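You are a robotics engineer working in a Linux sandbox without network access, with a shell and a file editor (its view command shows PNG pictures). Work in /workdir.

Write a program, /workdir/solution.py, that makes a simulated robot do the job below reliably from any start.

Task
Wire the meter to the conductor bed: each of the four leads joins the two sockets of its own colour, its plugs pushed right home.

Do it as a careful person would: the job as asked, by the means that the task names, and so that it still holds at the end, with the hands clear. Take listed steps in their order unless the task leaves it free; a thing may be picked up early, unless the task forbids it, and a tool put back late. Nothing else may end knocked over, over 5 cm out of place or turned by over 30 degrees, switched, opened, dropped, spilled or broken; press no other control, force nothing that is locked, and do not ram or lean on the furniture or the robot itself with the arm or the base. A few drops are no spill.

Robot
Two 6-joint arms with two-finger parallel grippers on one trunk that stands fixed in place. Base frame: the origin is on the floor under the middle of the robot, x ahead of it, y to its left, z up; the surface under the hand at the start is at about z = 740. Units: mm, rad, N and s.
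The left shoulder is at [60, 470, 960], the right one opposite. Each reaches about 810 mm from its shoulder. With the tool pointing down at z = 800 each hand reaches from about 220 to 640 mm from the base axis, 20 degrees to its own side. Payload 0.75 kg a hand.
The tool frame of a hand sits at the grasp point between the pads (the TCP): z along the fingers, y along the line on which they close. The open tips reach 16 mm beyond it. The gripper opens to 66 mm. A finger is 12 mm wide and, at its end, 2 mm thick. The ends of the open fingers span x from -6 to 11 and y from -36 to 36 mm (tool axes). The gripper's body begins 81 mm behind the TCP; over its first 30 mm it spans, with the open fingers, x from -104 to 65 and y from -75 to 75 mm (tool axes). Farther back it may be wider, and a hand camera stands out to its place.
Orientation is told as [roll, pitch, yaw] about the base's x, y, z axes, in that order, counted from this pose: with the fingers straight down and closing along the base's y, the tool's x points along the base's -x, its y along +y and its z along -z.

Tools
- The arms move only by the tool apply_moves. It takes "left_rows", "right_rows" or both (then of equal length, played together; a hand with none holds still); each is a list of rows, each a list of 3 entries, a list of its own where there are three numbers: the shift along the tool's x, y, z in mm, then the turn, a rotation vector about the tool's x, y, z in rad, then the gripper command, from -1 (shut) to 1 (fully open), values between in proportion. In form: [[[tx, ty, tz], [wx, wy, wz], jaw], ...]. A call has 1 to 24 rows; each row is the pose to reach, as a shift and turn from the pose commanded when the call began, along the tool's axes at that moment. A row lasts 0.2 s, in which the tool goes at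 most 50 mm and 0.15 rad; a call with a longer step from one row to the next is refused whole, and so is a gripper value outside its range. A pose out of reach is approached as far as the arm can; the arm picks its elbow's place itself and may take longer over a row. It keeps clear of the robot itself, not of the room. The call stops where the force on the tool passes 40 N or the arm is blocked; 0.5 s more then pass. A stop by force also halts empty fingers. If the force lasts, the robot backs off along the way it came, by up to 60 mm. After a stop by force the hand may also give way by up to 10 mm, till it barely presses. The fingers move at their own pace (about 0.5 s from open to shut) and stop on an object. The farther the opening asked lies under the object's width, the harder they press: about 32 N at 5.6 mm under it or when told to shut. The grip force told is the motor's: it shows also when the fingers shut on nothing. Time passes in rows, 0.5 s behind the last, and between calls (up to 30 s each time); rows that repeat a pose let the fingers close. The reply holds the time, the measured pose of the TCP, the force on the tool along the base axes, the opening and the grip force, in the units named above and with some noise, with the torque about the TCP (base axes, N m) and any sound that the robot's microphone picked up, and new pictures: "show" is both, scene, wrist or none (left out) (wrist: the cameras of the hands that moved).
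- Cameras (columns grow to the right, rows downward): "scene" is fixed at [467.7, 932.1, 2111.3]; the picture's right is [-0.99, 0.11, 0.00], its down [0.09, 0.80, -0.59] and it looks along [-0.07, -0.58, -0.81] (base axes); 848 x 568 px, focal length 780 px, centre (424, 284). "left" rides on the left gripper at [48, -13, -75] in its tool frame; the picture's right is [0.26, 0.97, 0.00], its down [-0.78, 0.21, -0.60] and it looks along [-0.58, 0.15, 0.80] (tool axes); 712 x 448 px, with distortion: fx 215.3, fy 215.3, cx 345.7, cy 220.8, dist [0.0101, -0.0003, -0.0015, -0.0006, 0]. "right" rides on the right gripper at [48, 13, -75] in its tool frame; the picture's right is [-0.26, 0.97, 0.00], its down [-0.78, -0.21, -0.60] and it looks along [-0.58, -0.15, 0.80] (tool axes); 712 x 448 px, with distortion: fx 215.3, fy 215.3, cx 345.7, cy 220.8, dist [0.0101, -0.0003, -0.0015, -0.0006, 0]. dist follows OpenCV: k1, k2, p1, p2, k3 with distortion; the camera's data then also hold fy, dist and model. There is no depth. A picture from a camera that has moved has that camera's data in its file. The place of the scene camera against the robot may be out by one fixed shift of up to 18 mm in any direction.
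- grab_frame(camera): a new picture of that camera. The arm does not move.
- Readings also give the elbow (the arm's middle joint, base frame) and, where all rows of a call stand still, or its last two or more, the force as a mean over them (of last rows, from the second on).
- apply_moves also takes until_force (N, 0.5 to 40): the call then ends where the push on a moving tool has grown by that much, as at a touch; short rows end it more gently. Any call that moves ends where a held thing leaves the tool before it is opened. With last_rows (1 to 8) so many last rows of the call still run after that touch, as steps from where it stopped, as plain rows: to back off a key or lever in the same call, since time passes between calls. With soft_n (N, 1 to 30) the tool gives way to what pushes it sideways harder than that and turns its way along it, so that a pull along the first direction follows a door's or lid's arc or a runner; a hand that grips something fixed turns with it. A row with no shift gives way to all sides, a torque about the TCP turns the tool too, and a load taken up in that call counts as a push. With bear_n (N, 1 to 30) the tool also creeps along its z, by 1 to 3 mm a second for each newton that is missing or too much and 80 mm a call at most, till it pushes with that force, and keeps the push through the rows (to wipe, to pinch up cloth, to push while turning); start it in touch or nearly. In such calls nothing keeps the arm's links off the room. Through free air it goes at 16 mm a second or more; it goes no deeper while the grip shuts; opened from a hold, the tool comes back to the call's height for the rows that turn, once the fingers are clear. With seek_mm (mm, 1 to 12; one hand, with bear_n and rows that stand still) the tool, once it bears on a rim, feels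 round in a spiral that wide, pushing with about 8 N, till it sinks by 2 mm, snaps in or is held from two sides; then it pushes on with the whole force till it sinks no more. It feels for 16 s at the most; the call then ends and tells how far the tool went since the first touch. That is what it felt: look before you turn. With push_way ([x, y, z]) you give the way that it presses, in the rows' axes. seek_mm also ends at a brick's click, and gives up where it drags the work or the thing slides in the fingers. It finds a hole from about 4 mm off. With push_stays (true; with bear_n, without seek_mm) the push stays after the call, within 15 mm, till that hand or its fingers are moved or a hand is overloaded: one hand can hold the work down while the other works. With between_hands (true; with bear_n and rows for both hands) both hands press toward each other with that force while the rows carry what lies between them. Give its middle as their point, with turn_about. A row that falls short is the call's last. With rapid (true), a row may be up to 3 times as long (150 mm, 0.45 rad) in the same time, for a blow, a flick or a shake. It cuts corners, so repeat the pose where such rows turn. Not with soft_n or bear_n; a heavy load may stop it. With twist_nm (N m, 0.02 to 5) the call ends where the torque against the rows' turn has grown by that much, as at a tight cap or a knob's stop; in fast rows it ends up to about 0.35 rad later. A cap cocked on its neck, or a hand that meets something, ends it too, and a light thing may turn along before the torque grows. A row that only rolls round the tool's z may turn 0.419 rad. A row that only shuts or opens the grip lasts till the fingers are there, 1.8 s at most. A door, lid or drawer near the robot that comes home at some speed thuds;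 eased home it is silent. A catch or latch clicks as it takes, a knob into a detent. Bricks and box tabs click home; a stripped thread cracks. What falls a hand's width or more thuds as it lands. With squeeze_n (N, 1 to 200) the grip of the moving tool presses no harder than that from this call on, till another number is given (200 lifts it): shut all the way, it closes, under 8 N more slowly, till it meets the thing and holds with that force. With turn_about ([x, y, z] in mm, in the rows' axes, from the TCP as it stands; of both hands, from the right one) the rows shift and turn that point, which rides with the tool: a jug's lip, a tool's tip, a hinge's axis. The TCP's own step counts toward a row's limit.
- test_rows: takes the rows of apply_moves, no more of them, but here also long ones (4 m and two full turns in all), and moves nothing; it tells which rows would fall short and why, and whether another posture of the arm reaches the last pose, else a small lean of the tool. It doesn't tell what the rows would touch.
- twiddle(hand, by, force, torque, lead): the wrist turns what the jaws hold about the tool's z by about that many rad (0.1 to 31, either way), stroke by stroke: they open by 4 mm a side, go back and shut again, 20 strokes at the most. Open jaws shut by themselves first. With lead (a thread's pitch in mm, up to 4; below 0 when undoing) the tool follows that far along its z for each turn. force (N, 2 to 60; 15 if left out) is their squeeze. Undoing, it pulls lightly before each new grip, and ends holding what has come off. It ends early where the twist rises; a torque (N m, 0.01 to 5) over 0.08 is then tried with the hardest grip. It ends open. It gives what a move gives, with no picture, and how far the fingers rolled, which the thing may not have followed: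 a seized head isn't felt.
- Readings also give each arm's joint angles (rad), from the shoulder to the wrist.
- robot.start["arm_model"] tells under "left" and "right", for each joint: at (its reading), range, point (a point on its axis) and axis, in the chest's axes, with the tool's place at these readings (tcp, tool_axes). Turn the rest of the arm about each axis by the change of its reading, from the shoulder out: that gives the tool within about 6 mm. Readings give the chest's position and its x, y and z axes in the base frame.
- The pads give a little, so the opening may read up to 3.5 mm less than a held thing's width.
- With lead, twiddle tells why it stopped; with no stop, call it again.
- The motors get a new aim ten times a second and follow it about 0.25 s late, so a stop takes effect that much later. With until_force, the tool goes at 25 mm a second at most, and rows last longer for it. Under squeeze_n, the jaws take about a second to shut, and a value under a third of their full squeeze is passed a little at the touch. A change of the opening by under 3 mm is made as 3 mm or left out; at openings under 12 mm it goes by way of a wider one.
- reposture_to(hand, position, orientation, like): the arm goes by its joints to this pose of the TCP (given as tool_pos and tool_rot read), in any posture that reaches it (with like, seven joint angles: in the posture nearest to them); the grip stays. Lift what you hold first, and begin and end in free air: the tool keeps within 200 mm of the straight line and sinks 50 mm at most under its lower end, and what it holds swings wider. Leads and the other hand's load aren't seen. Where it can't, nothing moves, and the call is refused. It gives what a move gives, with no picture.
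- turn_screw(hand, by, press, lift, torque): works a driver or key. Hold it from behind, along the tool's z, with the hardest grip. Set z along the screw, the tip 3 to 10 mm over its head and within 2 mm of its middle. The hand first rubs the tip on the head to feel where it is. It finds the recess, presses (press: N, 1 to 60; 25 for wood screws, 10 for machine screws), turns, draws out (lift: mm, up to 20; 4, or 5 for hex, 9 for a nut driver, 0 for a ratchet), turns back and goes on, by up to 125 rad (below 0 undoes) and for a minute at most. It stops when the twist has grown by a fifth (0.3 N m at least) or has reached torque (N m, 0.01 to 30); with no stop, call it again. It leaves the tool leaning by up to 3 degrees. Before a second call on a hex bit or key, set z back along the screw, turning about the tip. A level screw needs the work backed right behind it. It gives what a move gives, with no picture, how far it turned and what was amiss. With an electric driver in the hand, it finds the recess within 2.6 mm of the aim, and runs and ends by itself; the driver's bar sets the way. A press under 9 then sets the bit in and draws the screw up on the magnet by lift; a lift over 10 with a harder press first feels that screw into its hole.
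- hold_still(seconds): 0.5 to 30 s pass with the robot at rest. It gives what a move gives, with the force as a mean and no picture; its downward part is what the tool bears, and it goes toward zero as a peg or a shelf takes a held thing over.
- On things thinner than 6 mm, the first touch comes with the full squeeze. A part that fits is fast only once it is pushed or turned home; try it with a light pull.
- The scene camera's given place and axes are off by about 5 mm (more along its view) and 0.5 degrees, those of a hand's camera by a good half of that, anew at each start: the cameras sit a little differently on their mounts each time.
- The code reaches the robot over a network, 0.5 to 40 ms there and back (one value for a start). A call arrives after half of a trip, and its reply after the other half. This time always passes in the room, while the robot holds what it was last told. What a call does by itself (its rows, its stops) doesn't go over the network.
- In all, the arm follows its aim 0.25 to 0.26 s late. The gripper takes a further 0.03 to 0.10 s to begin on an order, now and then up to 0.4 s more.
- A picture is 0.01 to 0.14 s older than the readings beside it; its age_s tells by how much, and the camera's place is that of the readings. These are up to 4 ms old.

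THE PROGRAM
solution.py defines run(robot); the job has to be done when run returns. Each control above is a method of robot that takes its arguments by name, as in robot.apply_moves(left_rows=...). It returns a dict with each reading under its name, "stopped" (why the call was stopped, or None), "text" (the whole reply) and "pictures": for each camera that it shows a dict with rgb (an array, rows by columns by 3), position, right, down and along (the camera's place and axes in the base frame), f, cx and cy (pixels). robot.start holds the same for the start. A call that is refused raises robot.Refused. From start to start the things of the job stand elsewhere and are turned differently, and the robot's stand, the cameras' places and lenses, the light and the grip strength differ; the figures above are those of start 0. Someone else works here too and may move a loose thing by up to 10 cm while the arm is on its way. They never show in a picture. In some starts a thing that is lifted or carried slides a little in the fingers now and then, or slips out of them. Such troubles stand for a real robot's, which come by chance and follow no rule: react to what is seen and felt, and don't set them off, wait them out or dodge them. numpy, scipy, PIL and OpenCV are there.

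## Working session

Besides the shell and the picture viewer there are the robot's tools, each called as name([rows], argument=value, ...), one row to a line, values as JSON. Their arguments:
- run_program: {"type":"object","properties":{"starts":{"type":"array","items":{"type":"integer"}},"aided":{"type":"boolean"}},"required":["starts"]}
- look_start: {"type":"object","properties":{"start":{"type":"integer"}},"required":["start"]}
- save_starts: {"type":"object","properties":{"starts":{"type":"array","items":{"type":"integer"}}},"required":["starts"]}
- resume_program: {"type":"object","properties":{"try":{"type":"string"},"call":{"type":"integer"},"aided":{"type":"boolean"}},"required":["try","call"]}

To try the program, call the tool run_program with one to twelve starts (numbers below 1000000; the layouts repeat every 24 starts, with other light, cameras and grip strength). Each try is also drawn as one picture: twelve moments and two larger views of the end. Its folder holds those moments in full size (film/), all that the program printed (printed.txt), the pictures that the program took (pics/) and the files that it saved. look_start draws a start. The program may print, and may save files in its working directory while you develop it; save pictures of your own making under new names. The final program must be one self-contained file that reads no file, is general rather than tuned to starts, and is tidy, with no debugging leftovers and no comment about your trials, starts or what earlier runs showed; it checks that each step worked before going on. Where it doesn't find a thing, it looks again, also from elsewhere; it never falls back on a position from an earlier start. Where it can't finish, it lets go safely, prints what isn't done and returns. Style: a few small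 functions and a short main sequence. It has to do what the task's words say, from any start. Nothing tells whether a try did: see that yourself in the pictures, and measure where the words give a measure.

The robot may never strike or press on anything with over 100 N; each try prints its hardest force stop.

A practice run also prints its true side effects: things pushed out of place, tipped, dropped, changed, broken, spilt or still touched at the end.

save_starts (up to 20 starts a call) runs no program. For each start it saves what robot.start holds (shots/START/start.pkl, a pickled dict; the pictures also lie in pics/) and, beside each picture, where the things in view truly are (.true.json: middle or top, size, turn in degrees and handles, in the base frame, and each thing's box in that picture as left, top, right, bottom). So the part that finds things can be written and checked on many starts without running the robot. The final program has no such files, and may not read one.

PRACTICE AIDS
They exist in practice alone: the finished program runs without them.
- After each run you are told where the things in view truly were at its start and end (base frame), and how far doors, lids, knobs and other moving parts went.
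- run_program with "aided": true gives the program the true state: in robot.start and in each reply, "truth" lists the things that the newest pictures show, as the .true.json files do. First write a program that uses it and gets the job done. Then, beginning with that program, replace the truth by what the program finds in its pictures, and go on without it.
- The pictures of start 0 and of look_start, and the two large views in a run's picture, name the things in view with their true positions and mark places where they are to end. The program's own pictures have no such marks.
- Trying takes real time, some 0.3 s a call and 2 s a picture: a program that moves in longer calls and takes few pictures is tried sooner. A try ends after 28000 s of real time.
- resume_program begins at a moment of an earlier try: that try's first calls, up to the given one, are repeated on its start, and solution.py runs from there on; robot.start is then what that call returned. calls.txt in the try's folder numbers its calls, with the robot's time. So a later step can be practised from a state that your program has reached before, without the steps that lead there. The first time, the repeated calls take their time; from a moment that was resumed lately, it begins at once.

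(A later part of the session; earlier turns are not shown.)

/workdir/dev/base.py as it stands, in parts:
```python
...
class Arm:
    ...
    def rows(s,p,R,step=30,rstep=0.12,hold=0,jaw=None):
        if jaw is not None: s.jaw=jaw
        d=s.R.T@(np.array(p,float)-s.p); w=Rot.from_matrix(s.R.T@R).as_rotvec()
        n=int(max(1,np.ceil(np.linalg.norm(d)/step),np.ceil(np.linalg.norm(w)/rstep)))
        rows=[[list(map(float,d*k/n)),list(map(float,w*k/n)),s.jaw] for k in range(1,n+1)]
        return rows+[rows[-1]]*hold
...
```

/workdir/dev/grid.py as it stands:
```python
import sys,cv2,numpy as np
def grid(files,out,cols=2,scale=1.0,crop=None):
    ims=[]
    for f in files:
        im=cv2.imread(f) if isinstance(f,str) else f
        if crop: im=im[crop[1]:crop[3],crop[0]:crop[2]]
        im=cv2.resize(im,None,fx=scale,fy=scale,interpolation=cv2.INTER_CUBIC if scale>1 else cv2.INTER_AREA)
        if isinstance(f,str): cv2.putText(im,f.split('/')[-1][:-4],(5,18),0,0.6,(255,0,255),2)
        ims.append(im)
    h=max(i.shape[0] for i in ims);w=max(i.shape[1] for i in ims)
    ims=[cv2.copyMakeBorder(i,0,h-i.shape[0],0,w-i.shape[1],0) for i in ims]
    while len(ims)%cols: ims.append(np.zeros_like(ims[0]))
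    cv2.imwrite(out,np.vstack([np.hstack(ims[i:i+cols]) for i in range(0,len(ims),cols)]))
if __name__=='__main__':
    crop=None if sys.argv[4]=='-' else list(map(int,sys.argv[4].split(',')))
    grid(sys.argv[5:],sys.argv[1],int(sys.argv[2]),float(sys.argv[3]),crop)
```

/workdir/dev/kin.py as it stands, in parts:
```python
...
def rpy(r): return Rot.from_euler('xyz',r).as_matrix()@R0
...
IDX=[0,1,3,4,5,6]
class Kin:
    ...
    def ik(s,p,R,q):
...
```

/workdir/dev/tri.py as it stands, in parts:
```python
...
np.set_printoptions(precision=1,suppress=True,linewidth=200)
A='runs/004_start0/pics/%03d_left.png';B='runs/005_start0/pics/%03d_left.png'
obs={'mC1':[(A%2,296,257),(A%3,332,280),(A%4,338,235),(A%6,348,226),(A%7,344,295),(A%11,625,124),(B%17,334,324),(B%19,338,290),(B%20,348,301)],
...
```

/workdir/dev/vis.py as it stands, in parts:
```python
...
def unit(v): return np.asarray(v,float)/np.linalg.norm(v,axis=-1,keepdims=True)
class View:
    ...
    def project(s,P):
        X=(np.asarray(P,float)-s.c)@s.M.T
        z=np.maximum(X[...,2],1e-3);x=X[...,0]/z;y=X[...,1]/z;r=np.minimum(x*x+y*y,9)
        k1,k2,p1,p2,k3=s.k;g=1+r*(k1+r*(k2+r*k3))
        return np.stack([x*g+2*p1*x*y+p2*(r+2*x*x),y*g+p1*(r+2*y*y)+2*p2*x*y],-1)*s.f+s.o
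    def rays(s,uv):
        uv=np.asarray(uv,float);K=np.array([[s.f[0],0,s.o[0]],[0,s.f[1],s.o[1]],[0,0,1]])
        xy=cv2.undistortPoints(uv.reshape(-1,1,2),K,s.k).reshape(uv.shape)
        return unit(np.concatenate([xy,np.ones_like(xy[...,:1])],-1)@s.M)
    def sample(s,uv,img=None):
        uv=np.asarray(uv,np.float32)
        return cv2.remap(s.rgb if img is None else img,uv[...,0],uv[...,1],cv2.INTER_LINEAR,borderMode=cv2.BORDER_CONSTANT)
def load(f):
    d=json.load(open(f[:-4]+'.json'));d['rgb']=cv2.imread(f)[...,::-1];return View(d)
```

View /workdir/view/a.png

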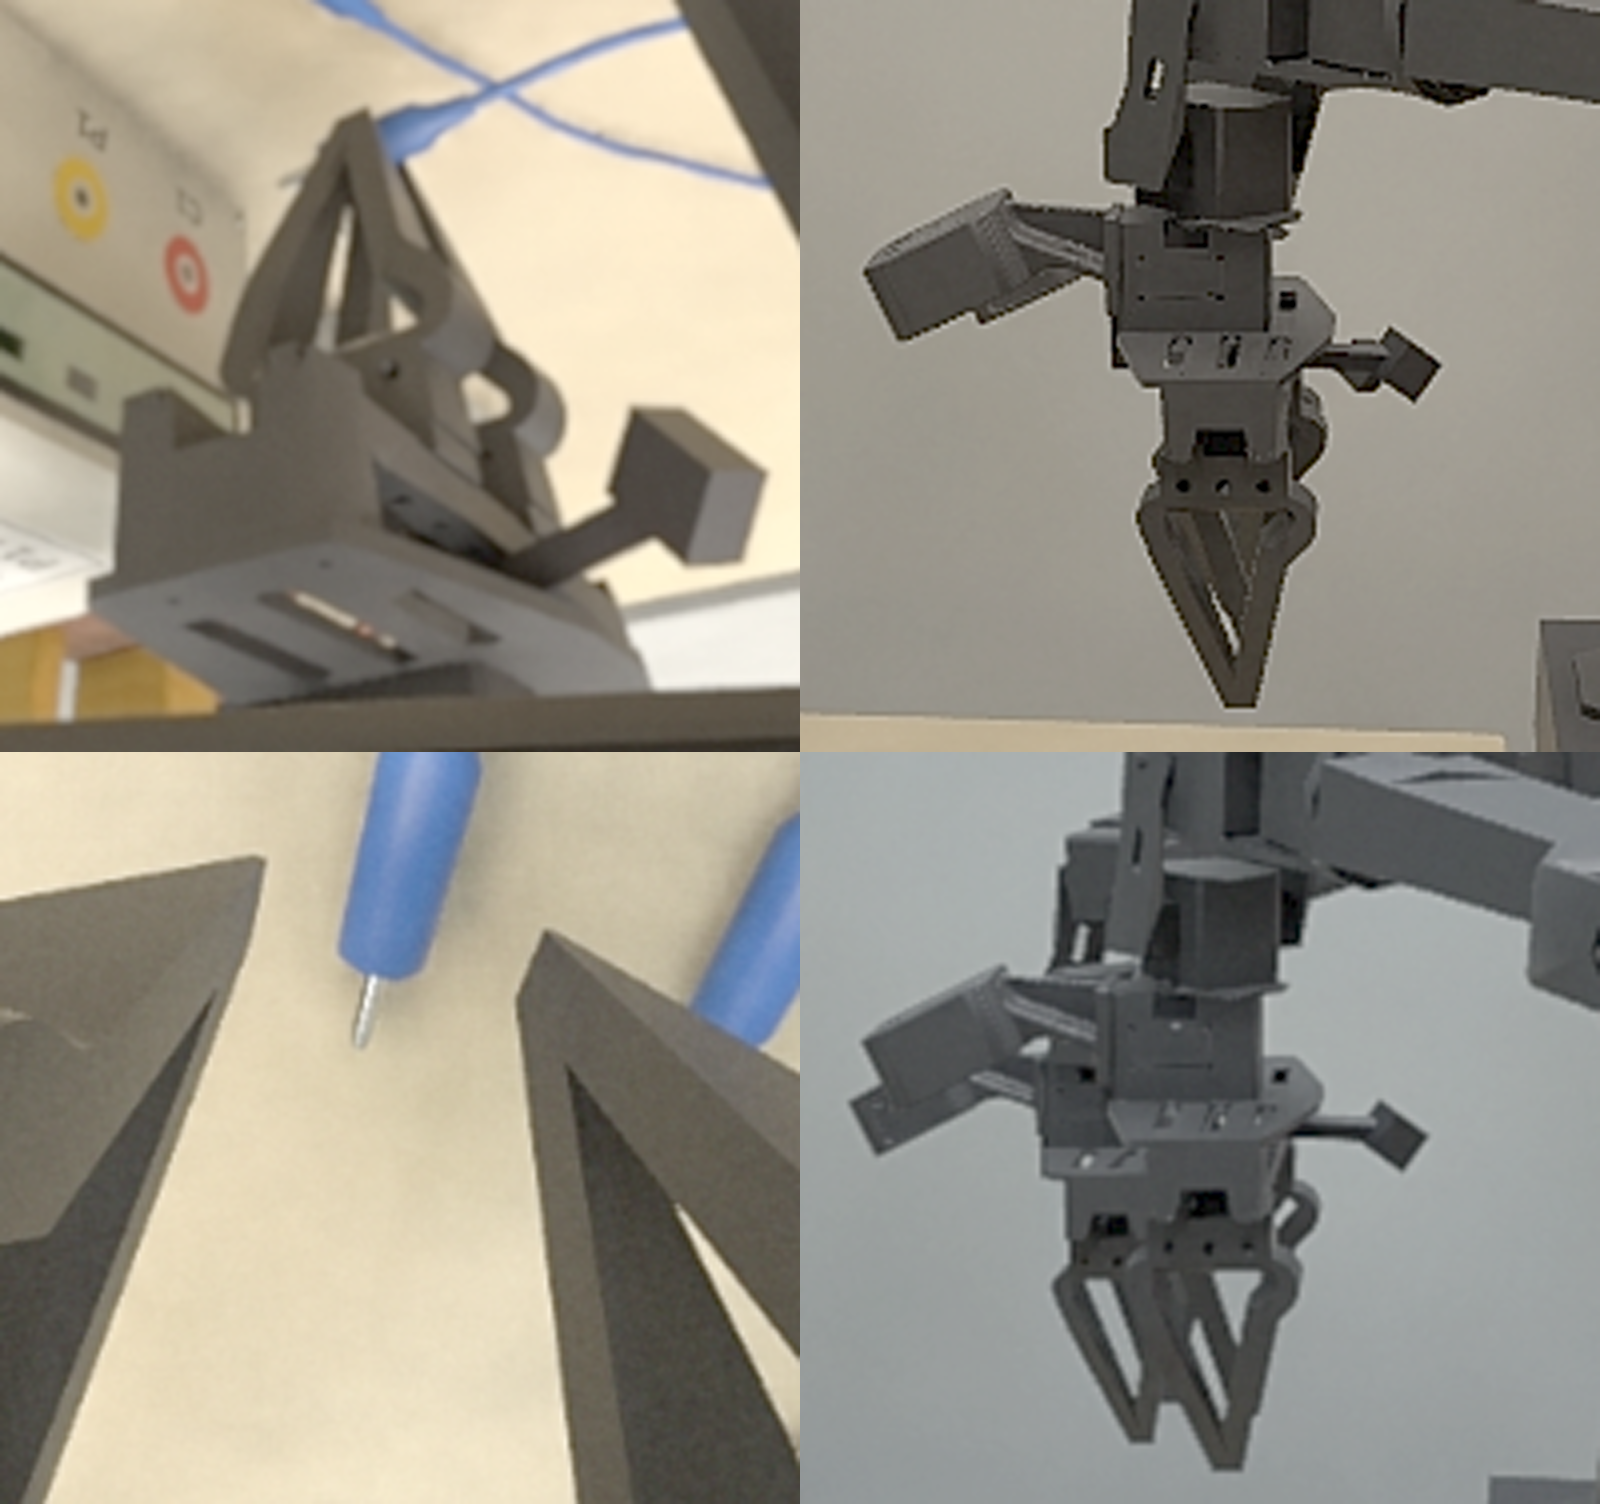

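```bash
cd /workdir; cat >> dev/vis.py <<'E'

def across(a,hint):
    e1=unit(hint-(hint@a)*a);return e1,np.cross(a,e1)
def outline(eye,p,a,prof):
    """points on the silhouette, and points a little inside of it"""
    e1,e2=across(a,eye-p);rho=(eye-p)@e1;ahead=(eye-p)@a
    s=[];r=[];k=[]
    for (s0,r0),(s1,r1),n in zip(prof,prof[1:],(12,3,5)):
        t=(np.arange(n)+.7)/(n+.4)
        s+=list(s0+(s1-s0)*t);r+=list(r0+(r1-r0)*t);k+=[(r1-r0)/(s1-s0)]*n
    s,r,k=map(np.array,(s,r,k))
    c=np.clip((r+k*(ahead-s))/rho,-1,1);sn=np.sqrt(1-c*c)
    s,r,k,c=[np.tile(x,2) for x in (s,r,k,c)];sn=np.r_[sn,-sn]
    rad=c[:,None]*e1+sn[:,None]*e2
    P=p+s[:,None]*a+r[:,None]*rad;N=rad-k[:,None]*a
    ph=np.radians([-55,-45,-35,-25,25,35,45,55])+(0 if ahead<0 else np.pi)
    rad=np.cos(ph)[:,None]*e1+np.sin(ph)[:,None]*e2
    Q=p+prof[0][1]*rad;T=np.cross(a,rad);M=unit(np.cross(T,Q-eye));M*=np.sign(M@a)[:,None]
    return np.vstack([P,Q]),unit(np.vstack([N,M]))
def edges(view,feat,P,N,reach):
    u=view.project(P);d=view.rays(u);T=np.cross(d,N)
    t=unit(view.project(P+0.1*T)-u);n=np.stack([-t[:,1],t[:,0]],-1)
    n*=np.sign(((view.project(P+0.1*N)-u)*n).sum(-1))[:,None]
    x=np.arange(-reach-3,reach+3.01,.25)
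    pr=sum(view.sample(u[:,None]+x[None,:,None]*n[:,None]+o*t[:,None],feat) for o in(-1,0,1))/3
    from scipy.ndimage import gaussian_filter1d
    g=-gaussian_filter1d(pr,3,axis=1,order=1)*4
    i=np.argmax(g[:,12:-12],1)+12;j=np.arange(len(u))
    a,b,c=g[j,i-1],g[j,i],g[j,i+1]
    off=x[i]+0.25*np.clip(0.5*(a-c)/np.minimum(a-2*b+c,-1e-6),-1,1)
    return u+off[:,None]*n,n,b
E
cat > dev/prof.py <<'E'
import sys;sys.path.insert(0,'dev')
from vis import *
from grid import grid
np.set_printoptions(precision=2,suppress=True,linewidth=200)
A='runs/004_start0/pics/%03d_left.png';B='runs/005_start0/pics/%03d_left.png'
items=[(A%4,(248,40),(341,62)),(A%4,(268,130),(331,142)),(A%6,(258,83),(343,102)),(A%7,(248,18),(352,42)),(A%7,(260,145),(336,157)),(A%12,(349,190),(373,104)),(B%14,(347,218),(373,122)),(B%6,(346,200),(372,112)),(B%19,(252,137),(331,144)),(B%20,(247,133),(338,136))]
V=[load(f) for f,_,_ in items]
def onz(v,uv,z=746.5):
    d=v.rays(np.array(uv,float));return v.c+d*(z-v.c[2])/d[2]
X=[];F=[]
for v,(f,a,b) in zip(V,items):
    p,q=onz(v,a),onz(v,b);print(p,np.linalg.norm(p-q));d=unit(p-q);X.append([*p,np.arctan2(d[1],d[0]),0])
    t=unit(np.median(v.rgb[:150].reshape(-1,3),0));w=np.array([50,85,170.]);w=unit(w-(w@t)*t);F.append((v.rgb@w).astype(np.float32))
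x=np.r_[26,30,4.3,42,3,np.ravel(X)]
def prof(x): return [(0,6.5),(-x[0],6.5),(-x[1],x[2]),(-x[3],x[4])]
def ax(y): return np.array([np.cos(y[3])*np.cos(y[4]),np.sin(y[3])*np.cos(y[4]),np.sin(y[4])])
for reach in (6,4,3,2,2):
    E=[]
    for i,v in enumerate(V):
        y=x[5+5*i:10+5*i];E.append(edges(v,F[i],*outline(v.c,y[:3],ax(y),prof(x)),reach))
    def res(x):
        o=[[(x[3]-42)*5]]
        for i,v in enumerate(V):
            y=x[5+5*i:10+5*i];P,_=outline(v.c,y[:3],ax(y),prof(x));o.append(((v.project(P)-E[i][0])*E[i][1]).sum(-1));o.append([y[4]*10])
        return np.concatenate(o)
    r=least_squares(res,x,loss='soft_l1',f_scale=.3);x=r.x;print(x[:5],np.median(abs(r.fun)))
ims=[]
for i,v in enumerate(V):
    y=x[5+5*i:10+5*i];print(y[:3],np.degrees(y[3:]))
    e1,e2=across(ax(y),v.c-y[:3])
    S,Rr=np.meshgrid(np.arange(-55,25,.1),np.arange(-10,10,.1))
    im=v.sample(v.project(y[:3]+S[...,None]*ax(y)+Rr[...,None]*e2)).astype(np.uint8)[...,::-1].copy()
    for s in range(-50,25,5): cv2.line(im,((s+55)*10,0),((s+55)*10,25 if s%10 else 200),(255,0,255),1)
    ims.append(im)
grid(ims,'view/a.png',2,1)
E
python3 dev/prof.py
```

```text
[392.11   1.98 746.5 ] 45.43053123066668
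[445.98   6.66 746.5 ] 45.076949592624736
[445.85   4.04 746.5 ] 45.817295985699424
[391.27   0.16 746.5 ] 45.523032352463105
[445.26   6.06 746.5 ] 44.69522351678491
[390.43   2.67 746.5 ] 44.62086242429919
[391.24   2.88 746.5 ] 44.13557420663899
[390.59   4.02 746.5 ] 43.07795800639594
[446.57   4.21 746.5 ] 46.07272846861737
[448.17   4.62 746.5 ] 46.15606551432476
[25.55 31.61  5.08 42.    2.91] 0.2862803769686381
[28.03 64.29 -2.19 42.    3.24] 0.14077688580443332
[21.6  51.78  2.74 42.    2.98] 0.1622699587776605
[31.58 47.54  1.57 42.    3.03] 0.14967932977993936
[26.49 60.62 -1.77 42.    3.45] 0.15799454019354994
[392.01   2.89 747.01] [-89.67   8.71]
[453.55   5.56 739.7 ] [-84.16  -0.37]
[449.02   4.81 742.73] [-84.51  -0.04]
[390.62   0.63 742.35] [-85.24  -1.6 ]
[447.22   4.83 740.26] [-84.22  -1.97]
[391.13   1.3  741.41] [-84.88  -1.08]
[391.54   1.86 743.26] [-84.67  -2.78]
[391.52   1.28 742.49] [-84.79  -1.1 ]
[449.5    4.37 740.56] [-77.33  -0.52]
[449.09   4.98 741.46] [-77.39  -0.61]
```

View /workdir/view/a.png

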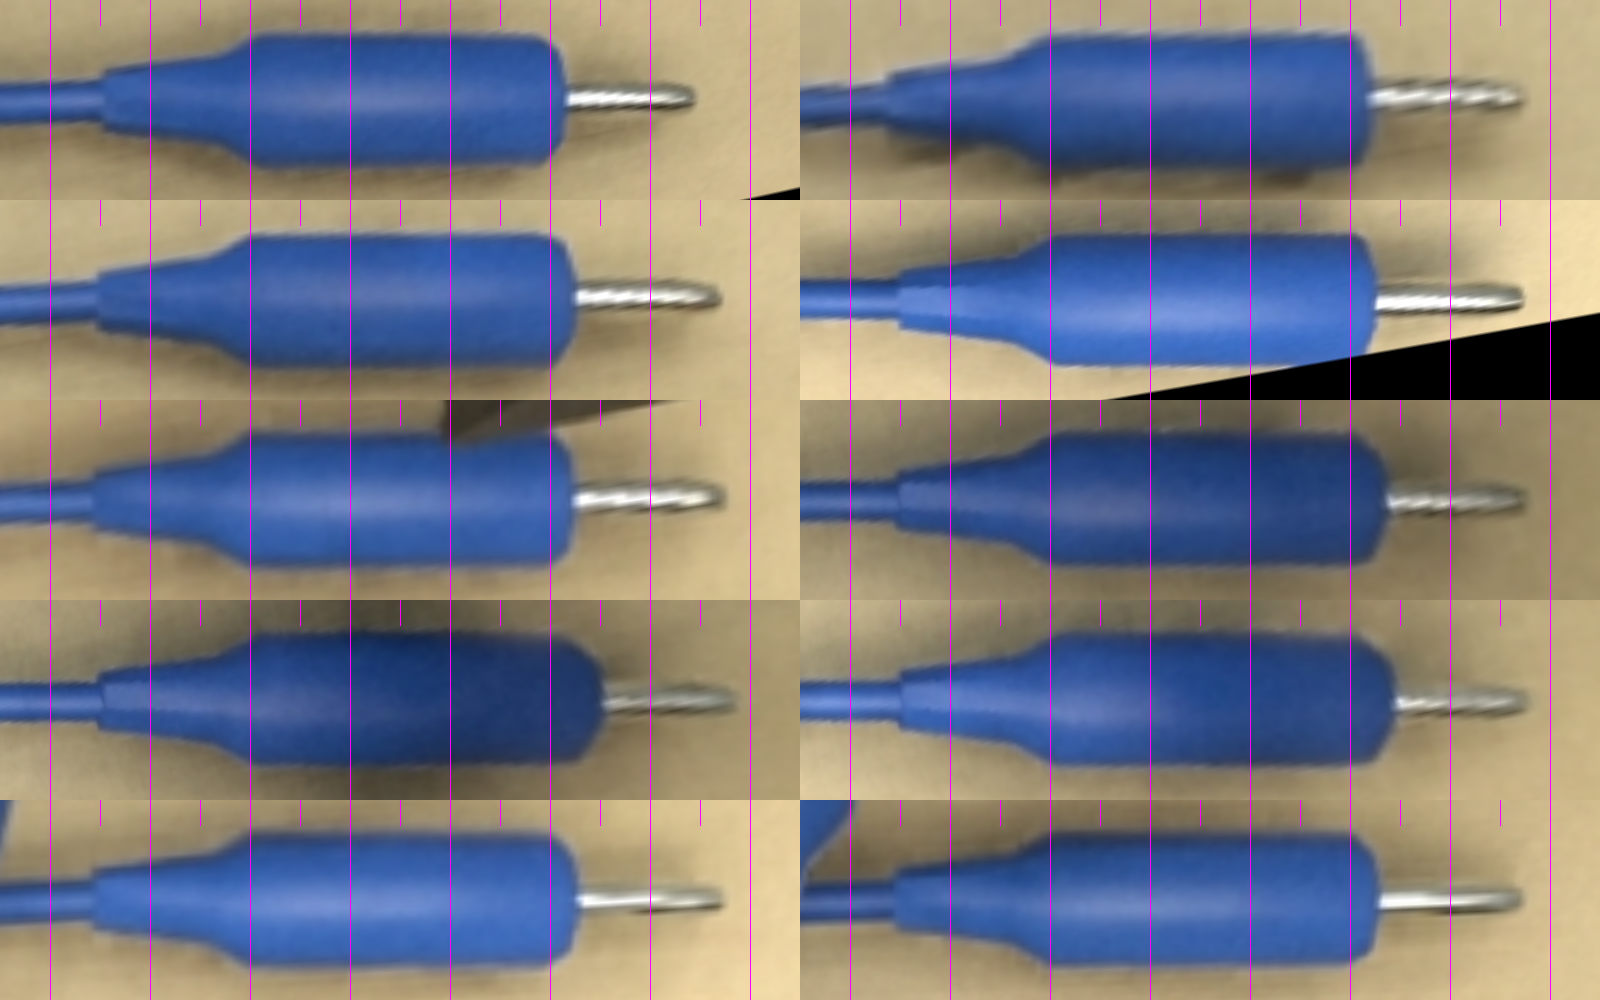

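```bash
cd /workdir; cat > dev/id2.py <<'E'
import sys,pickle,numpy as np
sys.path.insert(0,'dev')
from kin import *
np.set_printoptions(precision=1,suppress=True,linewidth=200)
for st in (0,3):
    S=pickle.load(open(f'shots/{st}/start.pkl','rb'));K=Kin(S,'left')
    log=pickle.load(open(f'runs/006_start{st}/log.pkl','rb'))
    Q=[];C=[];P=[]
    for tag,qc,r in log:
        q=np.array(r['left_joint angles'])[IDX]
        q2,_=K.ik(np.array(r['left_tool_pos']),rpy(r['left_tool_rot']),q);Q.append(q2);C.append(qc);P.append(r['left_tool_pos'])
    Q,C,P=map(np.array,(Q,C,P));tags=np.array([l[0] for l in log])
    rad=np.hypot(P[:,0]-60,P[:,1]-470)
    for tg in ('big','small'):
      for j in range(6):
        i=np.where(tags==tg)[0];dq=Q[i,j]-Q[i-1,j];m=abs(dq)>0.005;i=i[m];dq=dq[m]
        A=np.c_[np.ones(len(i)),np.sign(dq),(rad[i]-450)/100,np.sign(dq)*(rad[i]-450)/100];y=(Q[i,j]-C[i,j])*1000
        a=np.linalg.lstsq(A,y,rcond=None)[0];print(st,tg,j,a,'res %.1f'%np.std(y-A@a),len(i))
    for j in (1,2,3,5):
        i=np.where(tags=='j%d'%j)[0];print(j,(Q[i,j]-C[i,j])*1000)
    i=np.where(tags=='j5')[0];print((Q[i]-Q[i[0]])[:12].T*1000); print(P[i][:12].T)
E
python3 dev/id2.py; python3 - <<'E'
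import sys,pickle,numpy as np
sys.path.insert(0,'/workdir/dev')
from vis import *
np.set_printoptions(precision=2,suppress=True,linewidth=200)
for r in pickle.load(open('/workdir/runs/004_start0/log.pkl','rb'))[:9]:
    v=View(r['pictures']['left']);R=rpy(r['left_tool_rot']);p=np.array(r['left_tool_pos'])
    print(R.T@(v.c-p),(v.M@R)[2]*100)
E
```

```text
0 big 0 [-1.7 -2.9 -0.3  1.1] res 2.8 59
0 big 1 [ 28.1 -15.5   6.5  -2.9] res 4.4 54
0 big 2 [-1.9 -8.5 -3.2 -0.7] res 6.0 60
0 big 3 [-0.6 -3.1  0.3  0. ] res 3.3 59
0 big 4 [-0.6 -4.9  3.3 -0. ] res 4.7 60
0 big 5 [-1.7 -5.2 -1.6  0.1] res 4.8 59
0 small 0 [-1.5 -1.7 -1.  -0.4] res 3.2 42
0 small 1 [ 28.7 -16.1   7.1  -5. ] res 3.8 35
0 small 2 [-1.8 -6.9 -2.3 -1.2] res 5.0 38
0 small 3 [-0.9 -3.7  1.   0.6] res 3.5 54
0 small 4 [-0.4 -4.6  1.9 -1.9] res 4.7 52
0 small 5 [-1.  -2.5 -2.8 -0.7] res 5.1 52
1 [ 6.7  3.6 10.9  4.8  4.9  6.4  5.1  7.6 13.4 19.4 25.5 31.1 35.2 37.4 36.  42.8 36.6 37.8 43.3 39.9 39.3 41.5 37.9 42.  33.8 26.9 22.  15.3  9.5  8.2  9.9  8.4]
2 [-2.  -1.   3.1  5.1 -0.9 -2.6  4.4  2.1  6.   3.   9.3  9.1  8.5  9.   8.8  3.4  8.3  0.3  5.5  0.4 -0.3  2.5  8.3  7.9  2.  -3.2  0.   1.   1.5 -2.3  4.8  0.4]
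3 [-7.7 -1.4 -6.9 -1.6 -8.6 -4.7 -0.8 -8.7  7.1  3.9  3.9  1.6  0.9  0.9  5.7  2.6  2.7  2.7  2.7  2.   1.3  0.5  2.1  2.2 -6.5  0.5 -4.2 -4.2 -2.8 -2.9 -0.5 -5.2]
5 [-3.6 -3.2 -6.1 -3.5 -0.9 -7.6 -9.1 -9.7  3.1  2.6 -1.5  0.5 -4.1  2.9 -1.9 -2.6  0.9  3.5  0.8  5.6  4.2  2.1  1.2 -2.4 -4.7 -6.4 -7.4 -3.7 -2.6 -3.9  1.  -5.9]
[[ 0.  -0.1  0.1  0.   0.4  0.2  0.1  0.3 -0.1  0.2  0.2 -0.1]
 [ 0.   0.9  1.4  1.4  1.6  1.2  0.6 -0.9 -0.2  1.6  0.   1.1]
 [ 0.  -1.6 -2.5 -2.9 -3.1 -2.2 -0.8  1.3  0.1  0.1  3.   1.1]
 [ 0.  -1.2 -3.3 -0.4 -3.1 -1.8 -1.  -1.5 -1.7 -2.4 -2.1 -0.8]
 [ 0.   2.2  3.4  5.7  6.1  1.1 -1.8  3.4  2.5 -2.1  3.5  5.6]
 [ 0.  15.4 27.5 45.1 62.7 71.  84.5 98.9 96.7 81.2 62.1 49.1]]
[[399.6 399.8 400.  399.4 399.6 400.  400.1 399.  399.5 400.  398.6 398.6]
 [121.9 122.1 122.3 122.2 122.4 121.8 121.6 122.7 122.5 122.  123.3 123.2]
 [840.4 840.4 840.4 840.5 840.5 840.4 840.3 840.5 840.5 839.6 839.6 839.6]]
3 big 0 [-1.6 -1.2  0.1  0.8] res 3.0 60
3 big 1 [ 25.4 -13.8   2.9  -1.5] res 2.7 55
3 big 2 [ 1.3 -9.4 -0.8  0.1] res 3.8 60
3 big 3 [-0.4 -2.2  0.1  0.1] res 3.2 60
3 big 4 [-2.1 -4.2  2.8 -0.6] res 3.5 59
3 big 5 [-1.9 -4.3 -0.6 -0.5] res 5.0 59
3 small 0 [-1.8 -0.8 -0.2  1.1] res 2.9 46
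3 small 1 [ 26.2 -13.6   3.1  -2.5] res 2.2 34
3 small 2 [-0.1 -6.8 -1.5  0.7] res 5.1 39
3 small 3 [-0.5 -2.5 -0.1  0.7] res 3.0 53
3 small 4 [ 0.2 -5.1  3.8  0.1] res 3.6 52
3 small 5 [-1.8 -2.9 -1.3 -1.3] res 4.8 52
1 [ 7.8  8.8  4.5  6.4  7.6  2.9  6.1  2.6  8.4 14.6 19.5 26.3 33.7 37.2 41.9 34.3 39.5 32.8 39.1 38.  40.9 38.  33.7 39.2 33.  27.6 21.6 15.5  9.2  3.5  3.9  5.8]
2 [ 0.2 -4.4 -3.3 -8.3 -4.8 -7.1 -3.4 -5.2  1.3  7.7  7.9  5.9 11.  14.  11.7  8.6  5.7  7.  12.1 10.3  9.3 12.5 11.1  9.9  2.3 -3.1 -2.8 -3.4  0.9  4.   3.6  1.1]
3 [-5.3 -6.1 -6.2 -2.3 -7.8 -3.2 -4.8 -6.5  1.5  3.9  2.3  2.5  3.2  0.1  7.2  0.2  9.   2.   0.4  8.3  1.3  7.6  0.6 11.5 -3.4 -1.9 -5.8 -1.1 -0.3 -3.6 -6.8 -2.9]
5 [-3.8 -2.8 -7.5 -7.  -6.1 -9.1 -4.2 -6.3  5.   0.3  6.7 -1.2 -8.   6.7  2.4  2.4  2.5  5.7  0.7  1.9  3.6 -0.5  0.9  4.5 -5.5 -5.3 -5.1 -6.8 -6.3 -4.  -6.  -3.9]
[[  0.    0.5   0.8   0.5   0.5   0.8   0.6   0.8   0.9   0.4   0.5   1.3]
 [  0.   -0.9  -1.5  -1.3  -1.1  -0.7  -1.4  -0.3  -0.5  -0.9  -0.3  -0.6]
 [  0.    1.6   2.7   2.4   2.    1.2   2.5   0.9   1.3   1.9   0.9   1.1]
 [  0.   -1.2  -1.   -0.6  -0.2   0.5  -2.1   0.9   0.4  -1.4   0.1  -0.7]
 [  0.   -2.1  -2.6  -2.4  -2.3  -5.5  -4.4  -2.1  -5.   -3.7  -2.   -4.7]
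 [  0.   16.   26.2  41.8  57.6  69.7  89.5 102.5  98.7  79.   70.5  47.6]]
[[399.2 399.2 398.9 399.  399.  399.4 399.4 398.9 399.3 399.4 399.1 399.3]
 [123.  123.  123.  123.  122.9 122.1 122.9 122.5 122.2 122.9 122.7 122.2]
 [840.  840.  840.  840.  840.  840.  840.  839.9 839.9 839.9 839.9 840. ]]
[ 47.98 -13.12 -75.23] [-57.74  15.33  80.19]
[ 48.03 -12.8  -74.7 ] [-57.68  15.25  80.25]
[ 47.67 -13.05 -74.79] [-57.72  15.27  80.22]
[ 47.71 -13.3  -74.69] [-57.73  15.32  80.2 ]
[ 48.   -13.07 -75.18] [-57.78  15.25  80.18]
[ 47.55 -12.99 -74.9 ] [-57.64  15.25  80.28]
[ 47.59 -13.07 -74.58] [-57.68  15.4   80.22]
[ 47.69 -12.69 -74.75] [-57.69  15.36  80.22]
[ 47.84 -12.18 -75.33] [-57.56  15.22  80.34]
```

```bash
cd /workdir; cat > dev/arm.py <<'E'
import numpy as np, cv2, pickle
from scipy.spatial.transform import Rotation
from scipy.optimize import least_squares
DOWN = np.diag([-1.0, 1.0, -1.0])
JOINTS = [0, 1, 3, 4, 5, 6]
FRICTION = np.array([2.0, 15.0, 8.0, 3.0, 4.5, 4.0]) / 1000
def unit(v): return np.asarray(v,float)/np.linalg.norm(v,axis=-1,keepdims=True)
def turn(v): return Rotation.from_rotvec(v).as_matrix()
def turn_of(R): return Rotation.from_matrix(R).as_rotvec()
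def hand_axes(yaw, lean=0.0, roll=0.0):
    return Rotation.from_euler('yxz',[-lean,roll,yaw]).as_matrix()@DOWN
class Arm:
    def __init__(self, robot, side):
        self.robot, self.side = robot, side
        self.sign = 1 if side == 'left' else -1
        m = robot.start['arm_model'][side]; chest=np.array(robot.start['chest position'])
        self.zero = np.array(m['at'])[JOINTS]
        self.points = np.array(m['point'])[JOINTS] + chest
        self.axes = unit(np.array(m['axis'])[JOINTS])
        self.range = np.array(m['range'])[JOINTS]
        self.tcp = np.array(m['tcp']) + chest
        self.tool = Rotation.from_matrix(np.array(m['tool_axes']).T).as_matrix()
        self.note(robot.start)
        self.jaw = robot.start[side+'_width']
        self.extra = np.zeros((2,6))
        self.aim = self.q - self.lag(self.q, np.zeros(6))
    def note(self, reply):
        self.reply = reply
        self.p = np.array(reply[self.side+'_tool_pos'],float)
        self.R = Rotation.from_euler('xyz',reply[self.side+'_tool_rot']).as_matrix()@DOWN
        self.q = self.solve(self.p,self.R,np.array(reply[self.side+'_joint angles'])[JOINTS])[0]
        self.width = reply[self.side+'_width']
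    def pose(self, q):
        R, t, axes, points = np.eye(3), np.zeros(3), [], []
        for step, axis, point in zip(turn(self.axes*(q-self.zero)[:,None]), self.axes, self.points):
            axes.append(R@axis); points.append(R@point+t)
            t, R = R@(point-step@point)+t, R@step
        p = R@self.tcp+t
        return p, R@self.tool, np.vstack([np.cross(axes, p-np.array(points)).T, np.transpose(axes)])
    def solve(self, p, R, q):
        q = np.array(q,float); weight=np.array([1,1,1,200,200,200.])
        for _ in range(40):
            at, axes, J = self.pose(q)
            miss = np.r_[p-at, turn_of(R@axes.T)]*weight
            if np.linalg.norm(miss) < 0.01: break
            J = J*weight[:,None]
            step = np.linalg.solve(J.T@J+np.eye(6), J.T@miss)
            q = np.clip(q+step*min(1,0.3/abs(step).max()), *self.range.T)
        return q, np.linalg.norm(miss)
    def lag(self, q, way):
        out = np.linalg.norm((self.pose(q)[0]-self.points[0])[:2])
        sag = np.array([0, 0.027+5e-5*(out-450), 0,0,0,0])
        return sag - way*FRICTION + np.where(way>0,self.extra[1],0)+np.where(way<0,self.extra[0],0)
    def sync(self):
        R=self.R@DOWN
        self.note(self.robot.reposture_to(hand=self.side,position=self.p.tolist(),orientation=Rotation.from_matrix(R).as_euler('xyz').tolist(),like=self.reply[self.side+'_joint angles']) if (old:=self.q.copy()) is not None else None)
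        self.aim=old
    def send(self, aims, **options):
        for k in range(0,len(aims),24):
            p0,R0,_ = self.pose(self.aim); rows=[]
            for a in aims[k:k+24]:
                p,R,_ = self.pose(a)
                rows.append([(R0.T@(p-p0)).tolist(), turn_of(R0.T@R).tolist(), self.jaw/33-1])
            last=k+24>=len(aims)
            self.note(self.robot.apply_moves(**{self.side+'_rows':rows},**(options if last else {})))
            self.aim=a
        return self.reply
    def go(self, p, R, step=22, hold=0, **options):
        p=np.array(p,float)
        w = turn_of(R@self.R.T)
        n = int(np.ceil(max(np.linalg.norm(p-self.p)/step, np.linalg.norm(w)/0.09, 1)))
        q, held, aim, aims, way = self.q, self.q.copy(), self.aim.copy(), [], np.zeros(6)
        for k in range(1,n+1):
            q,miss = self.solve(self.p+(p-self.p)*k/n, turn(w*k/n)@self.R, q)
            moves = (abs(q-held) > 0.0012) | ((q-held)*way>0)
            way = np.where(moves, np.sign(q-held), way)
            held = np.where(moves,q,held)
            aim = np.where(moves, q-self.lag(q,way), aim)
            aims.append(aim)
        self.send(aims+[aim]*hold, **options)
        off = np.clip(self.q-held,-0.01,0.01)
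        self.extra[1]+=np.where(way>0,0.4*off,0); self.extra[0]+=np.where(way<0,0.4*off,0)
        return self.reply
E
cat dev/arm.py > solution.py; cat >> solution.py <<'E'
def run(robot):
    np.set_printoptions(precision=1,suppress=True,linewidth=200)
    rng=np.random.default_rng(0)
    L=Arm(robot,'left');L.sync()
    R=hand_axes(0,0.44,0);p=np.array([450,60,800.])
    L.go([400,60,880],R);print(L.p-[400,60,880],L.reply['left_tool_rot'])
    L.go(p,R)
    for mode in ('one','slow','slow2'):
        E=[]
        for k in range(14):
            t=p+rng.normal(size=3)*3;e=[]
            for it in range(3):
                d=np.linalg.norm(t-L.p)
                if mode=='one': L.go(t,R)
                elif mode=='slow': L.go(t,R,step=d/4.5)
                else: L.go(t,R,step=d/12.5,hold=2)
                e.append(L.p-t)
            E.append(e)
        E=np.array(E);print(mode,np.sqrt((E**2).mean(0)).tolist(),L.extra*1000)
        print(np.linalg.norm(E,axis=2).T)
    for mode in (1,4):
      for j in (0,1,2):
        o=[]
        for k in range(16):
            a=L.aim.copy();d=np.zeros(6);d[j]=-0.002 if j==1 else 0.002
            if k==0: d*=18 if j else 5
            L.send([a+d*i/mode for i in range(1,mode+1)]);o.append((L.q[j],L.p.copy()))
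        print(mode,j,np.diff([x[0] for x in o])*1000,np.linalg.norm(np.diff([x[1] for x in o],axis=0),axis=1))
E
```

```text
(no output)
```

run_program(starts=[3])

```text
start 3: the program ran to its end; ended at 348 s after 225 calls; force stops 0; side effects: none; picture: runs/007_start3/film.png
truly, at the start (base frame, mm): blue meter lead middle [401.0, 284.0, 743.0]; blue banana plug middle [460.0, 128.0, 746.0], turned 86.0 degrees; blue banana plug middle [502.0, 172.0, 746.0], turned 45.0 degrees; red meter lead middle [387.0, 348.0, 744.0]; red banana plug middle [393.0, 189.0, 746.0], turned -78.0 degrees; red banana plug middle [432.0, 197.0, 746.0], turned -162.0 degrees; black meter lead middle [361.0, -154.0, 743.0]; black banana plug middle [369.0, 9.0, 746.0], turned -69.0 degrees; black banana plug middle [418.0, -15.0, 746.0], turned -169.0 degrees; yellow meter lead middle [278.0, -336.0, 743.0]; yellow banana plug middle [271.0, -177.0, 746.0], turned -71.0 degrees; yellow banana plug middle [324.0, -184.0, 746.0], turned 179.0 degrees
truly, at the end (base frame, mm): blue meter lead middle [401.0, 284.0, 743.0]; blue banana plug middle [460.0, 128.0, 746.0], turned 86.0 degrees; blue banana plug middle [502.0, 172.0, 746.0], turned 45.0 degrees; red meter lead middle [387.0, 348.0, 744.0]; red banana plug middle [393.0, 189.0, 746.0], turned -78.0 degrees; red banana plug middle [432.0, 197.0, 746.0], turned -162.0 degrees; black meter lead middle [361.0, -154.0, 743.0]; black banana plug middle [369.0, 9.0, 746.0], turned -69.0 degrees; black banana plug middle [418.0, -15.0, 746.0], turned -169.0 degrees; yellow meter lead middle [278.0, -336.0, 743.0]; yellow banana plug middle [271.0, -177.0, 746.0], turned -71.0 degrees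; yellow banana plug middle [324.0, -184.0, 746.0], turned 179.0 degrees
[-2.2  2.5  3.1] [-0.004, -0.435, 0.005]
one [[0.8753541897391797, 1.855552235406954, 2.690096870109697], [0.8341828590016774, 0.8926437913127018, 0.7834642131635191], [0.6714644026294867, 1.1199890315289864, 1.0237224936987368]] [[  0.7  -8.5  11.6   0.6   1.5  -3.6]
 [ -1.2 -14.5   7.    4.5  -0.8   1.7]]
[[ 1.3  3.3  1.7 10.3  2.7  2.8  2.7  0.7  2.3  1.1  0.5  1.7  1.2  2.3]
 [ 1.2  1.2  1.8  3.   0.5  1.5  2.1  0.5  1.4  0.8  0.4  1.2  1.4  1.1]
 [ 0.4  1.8  1.   1.2  0.4  1.4  3.9  0.4  1.1  1.1  2.7  2.1  0.7  0.5]]
slow [[0.7097670777374768, 0.9315407894311756, 1.35382196601286], [0.559483257035851, 0.8371017255658644, 0.8648828332405379], [0.6581161226925486, 0.9367252856623065, 1.2364455899473326]] [[  0.4  -8.7  11.2  -0.4  -3.3   0.7]
 [ -0.3 -12.2   7.9   2.   -2.5   1.5]]
[[1.8 1.8 1.1 1.6 0.8 0.5 0.9 4.6 2.2 1.  1.8 0.9 1.1 0.8]
 [1.4 1.4 2.5 0.6 1.2 0.7 1.  2.4 0.8 0.9 0.5 1.6 0.8 0.8]
 [0.9 0.7 2.7 3.8 1.5 0.5 1.1 2.  1.  1.7 0.5 1.4 1.2 1.1]]
slow2 [[0.6134208797545005, 0.7587280742653412, 0.6117061562003093], [0.8626660736017073, 0.9203840786421456, 0.9038804282711651], [0.8381532530947982, 0.7779872880392174, 1.0672921740220533]] [[ -0.7 -10.9   4.3  -0.2  -5.1  -3.3]
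 [ -0.2 -10.1  10.7   5.3   4.8   0.1]]
[[1.3 0.8 1.3 1.  2.6 1.2 0.8 0.9 0.4 0.2 1.  0.3 1.4 0.7]
 [0.8 2.2 0.8 1.3 1.9 1.1 0.5 0.6 1.3 1.5 3.1 0.4 2.2 1.4]
 [0.8 2.  1.1 0.8 1.6 1.  1.4 0.7 1.  1.  1.5 3.1 2.2 1.7]]
1 0 [ 0.7  2.3  0.5  2.7  2.7  1.3  3.5  4.1 -0.4  2.1  0.8  4.9  1.3  2.1  2.6] [0.5 1.5 0.4 1.8 1.6 0.6 1.9 2.1 0.4 0.8 0.6 2.9 1.  1.5 1.5]
1 1 [-1.8 -0.4 -0.4 -5.3 -0.9 -1.2  0.2 -0.7 -5.2 -0.9 -0.1 -1.1 -0.5 -3.5 -1.5] [2.6 0.3 0.2 2.9 0.9 0.3 0.7 0.4 4.3 0.3 0.2 0.9 2.3 2.6 0.3]
1 2 [-0.8  4.4 10.1  3.9 -1.7  0.9 -0.5  0.8  7.5  2.6 -1.8  0.4  5.   2.8  0.5] [0.5 1.4 2.8 0.5 1.5 0.2 0.1 0.1 2.6 1.3 0.2 0.1 1.2 1.6 0.1]
4 0 [1.3 1.3 4.1 2.1 0.5 2.1 3.  0.5 3.6 1.4 0.6 4.9 1.1 0.6 1.6] [0.7 0.9 1.9 1.5 0.5 0.8 1.6 0.5 2.  0.6 0.4 2.8 0.5 2.4 0.8]
4 1 [-2.5 -1.1 -4.  -0.9 -0.9 -0.3 -5.5  0.1 -2.6 -1.6 -2.7 -1.4 -0.5 -1.5 -8.4] [2.1 0.5 2.6 0.3 0.6 1.  2.3 0.4 1.4 0.6 2.6 0.4 1.  0.5 3.4]
4 2 [ 7.   1.7  0.4  8.7  2.  -0.1  2.3 -0.5  1.5  1.9  5.5  0.8 -0.1  2.2 -0.8] [2.5 1.2 0.1 2.6 1.4 0.2 0.3 0.4 0.2 0.4 2.8 0.3 0.1 2.  0.4]
```

```bash
cd /workdir; python3 - <<'E'
s=open('dev/arm.py').read()
s=s.replace("        self.extra = np.zeros((2,6))\n","")
s=s.replace(" + np.where(way>0,self.extra[1],0)+np.where(way<0,self.extra[0],0)","")
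i=s.index("    def sync");j=s.index("    def send");s=s[:i]+s[j:]
i=s.index("        off = np.clip");s=s[:i]+"        self.aim = self.aim+0.6*(self.q-held)\n        return self.reply\n"
s=s.replace("self.aim = self.q - self.lag(self.q, np.zeros(6))","self.aim = self.q - 0.6*self.lag(self.q, np.zeros(6))")
open('dev/arm.py','w').write(s)
E
cat dev/arm.py > solution.py; cat >> solution.py <<'E'
def run(robot):
    np.set_printoptions(precision=1,suppress=True,linewidth=200)
    arms=[Arm(robot,'left'),Arm(robot,'right')];log=[]
    for a in arms: a.jaw=0;a.go([320,a.sign*340,960],hand_axes(0))
    for a in arms:
        s=a.sign
        for p,yaw,lean,jaw in [((300,170,890),0,0,0),((350,170,900),0,20,0),((400,170,890),0,40,0),((430,270,830),0,25,66),((430,60,820),0,25,66),((350,100,850),-90,25,0)]:
            a.jaw=jaw;p=np.array(p)*[1,s,1]
            r=a.go(p,hand_axes(np.radians(yaw*s),np.radians(lean)),hold=1,show='wrist')
            print(a.side,p,a.p-p,np.round(a.q,2).tolist(),r['stopped'])
            log.append((a.side,r))
        a.go([320,a.sign*340,960],hand_axes(0))
    pickle.dump(log,open('log.pkl','wb'))
E
```

```text
(no output)
```

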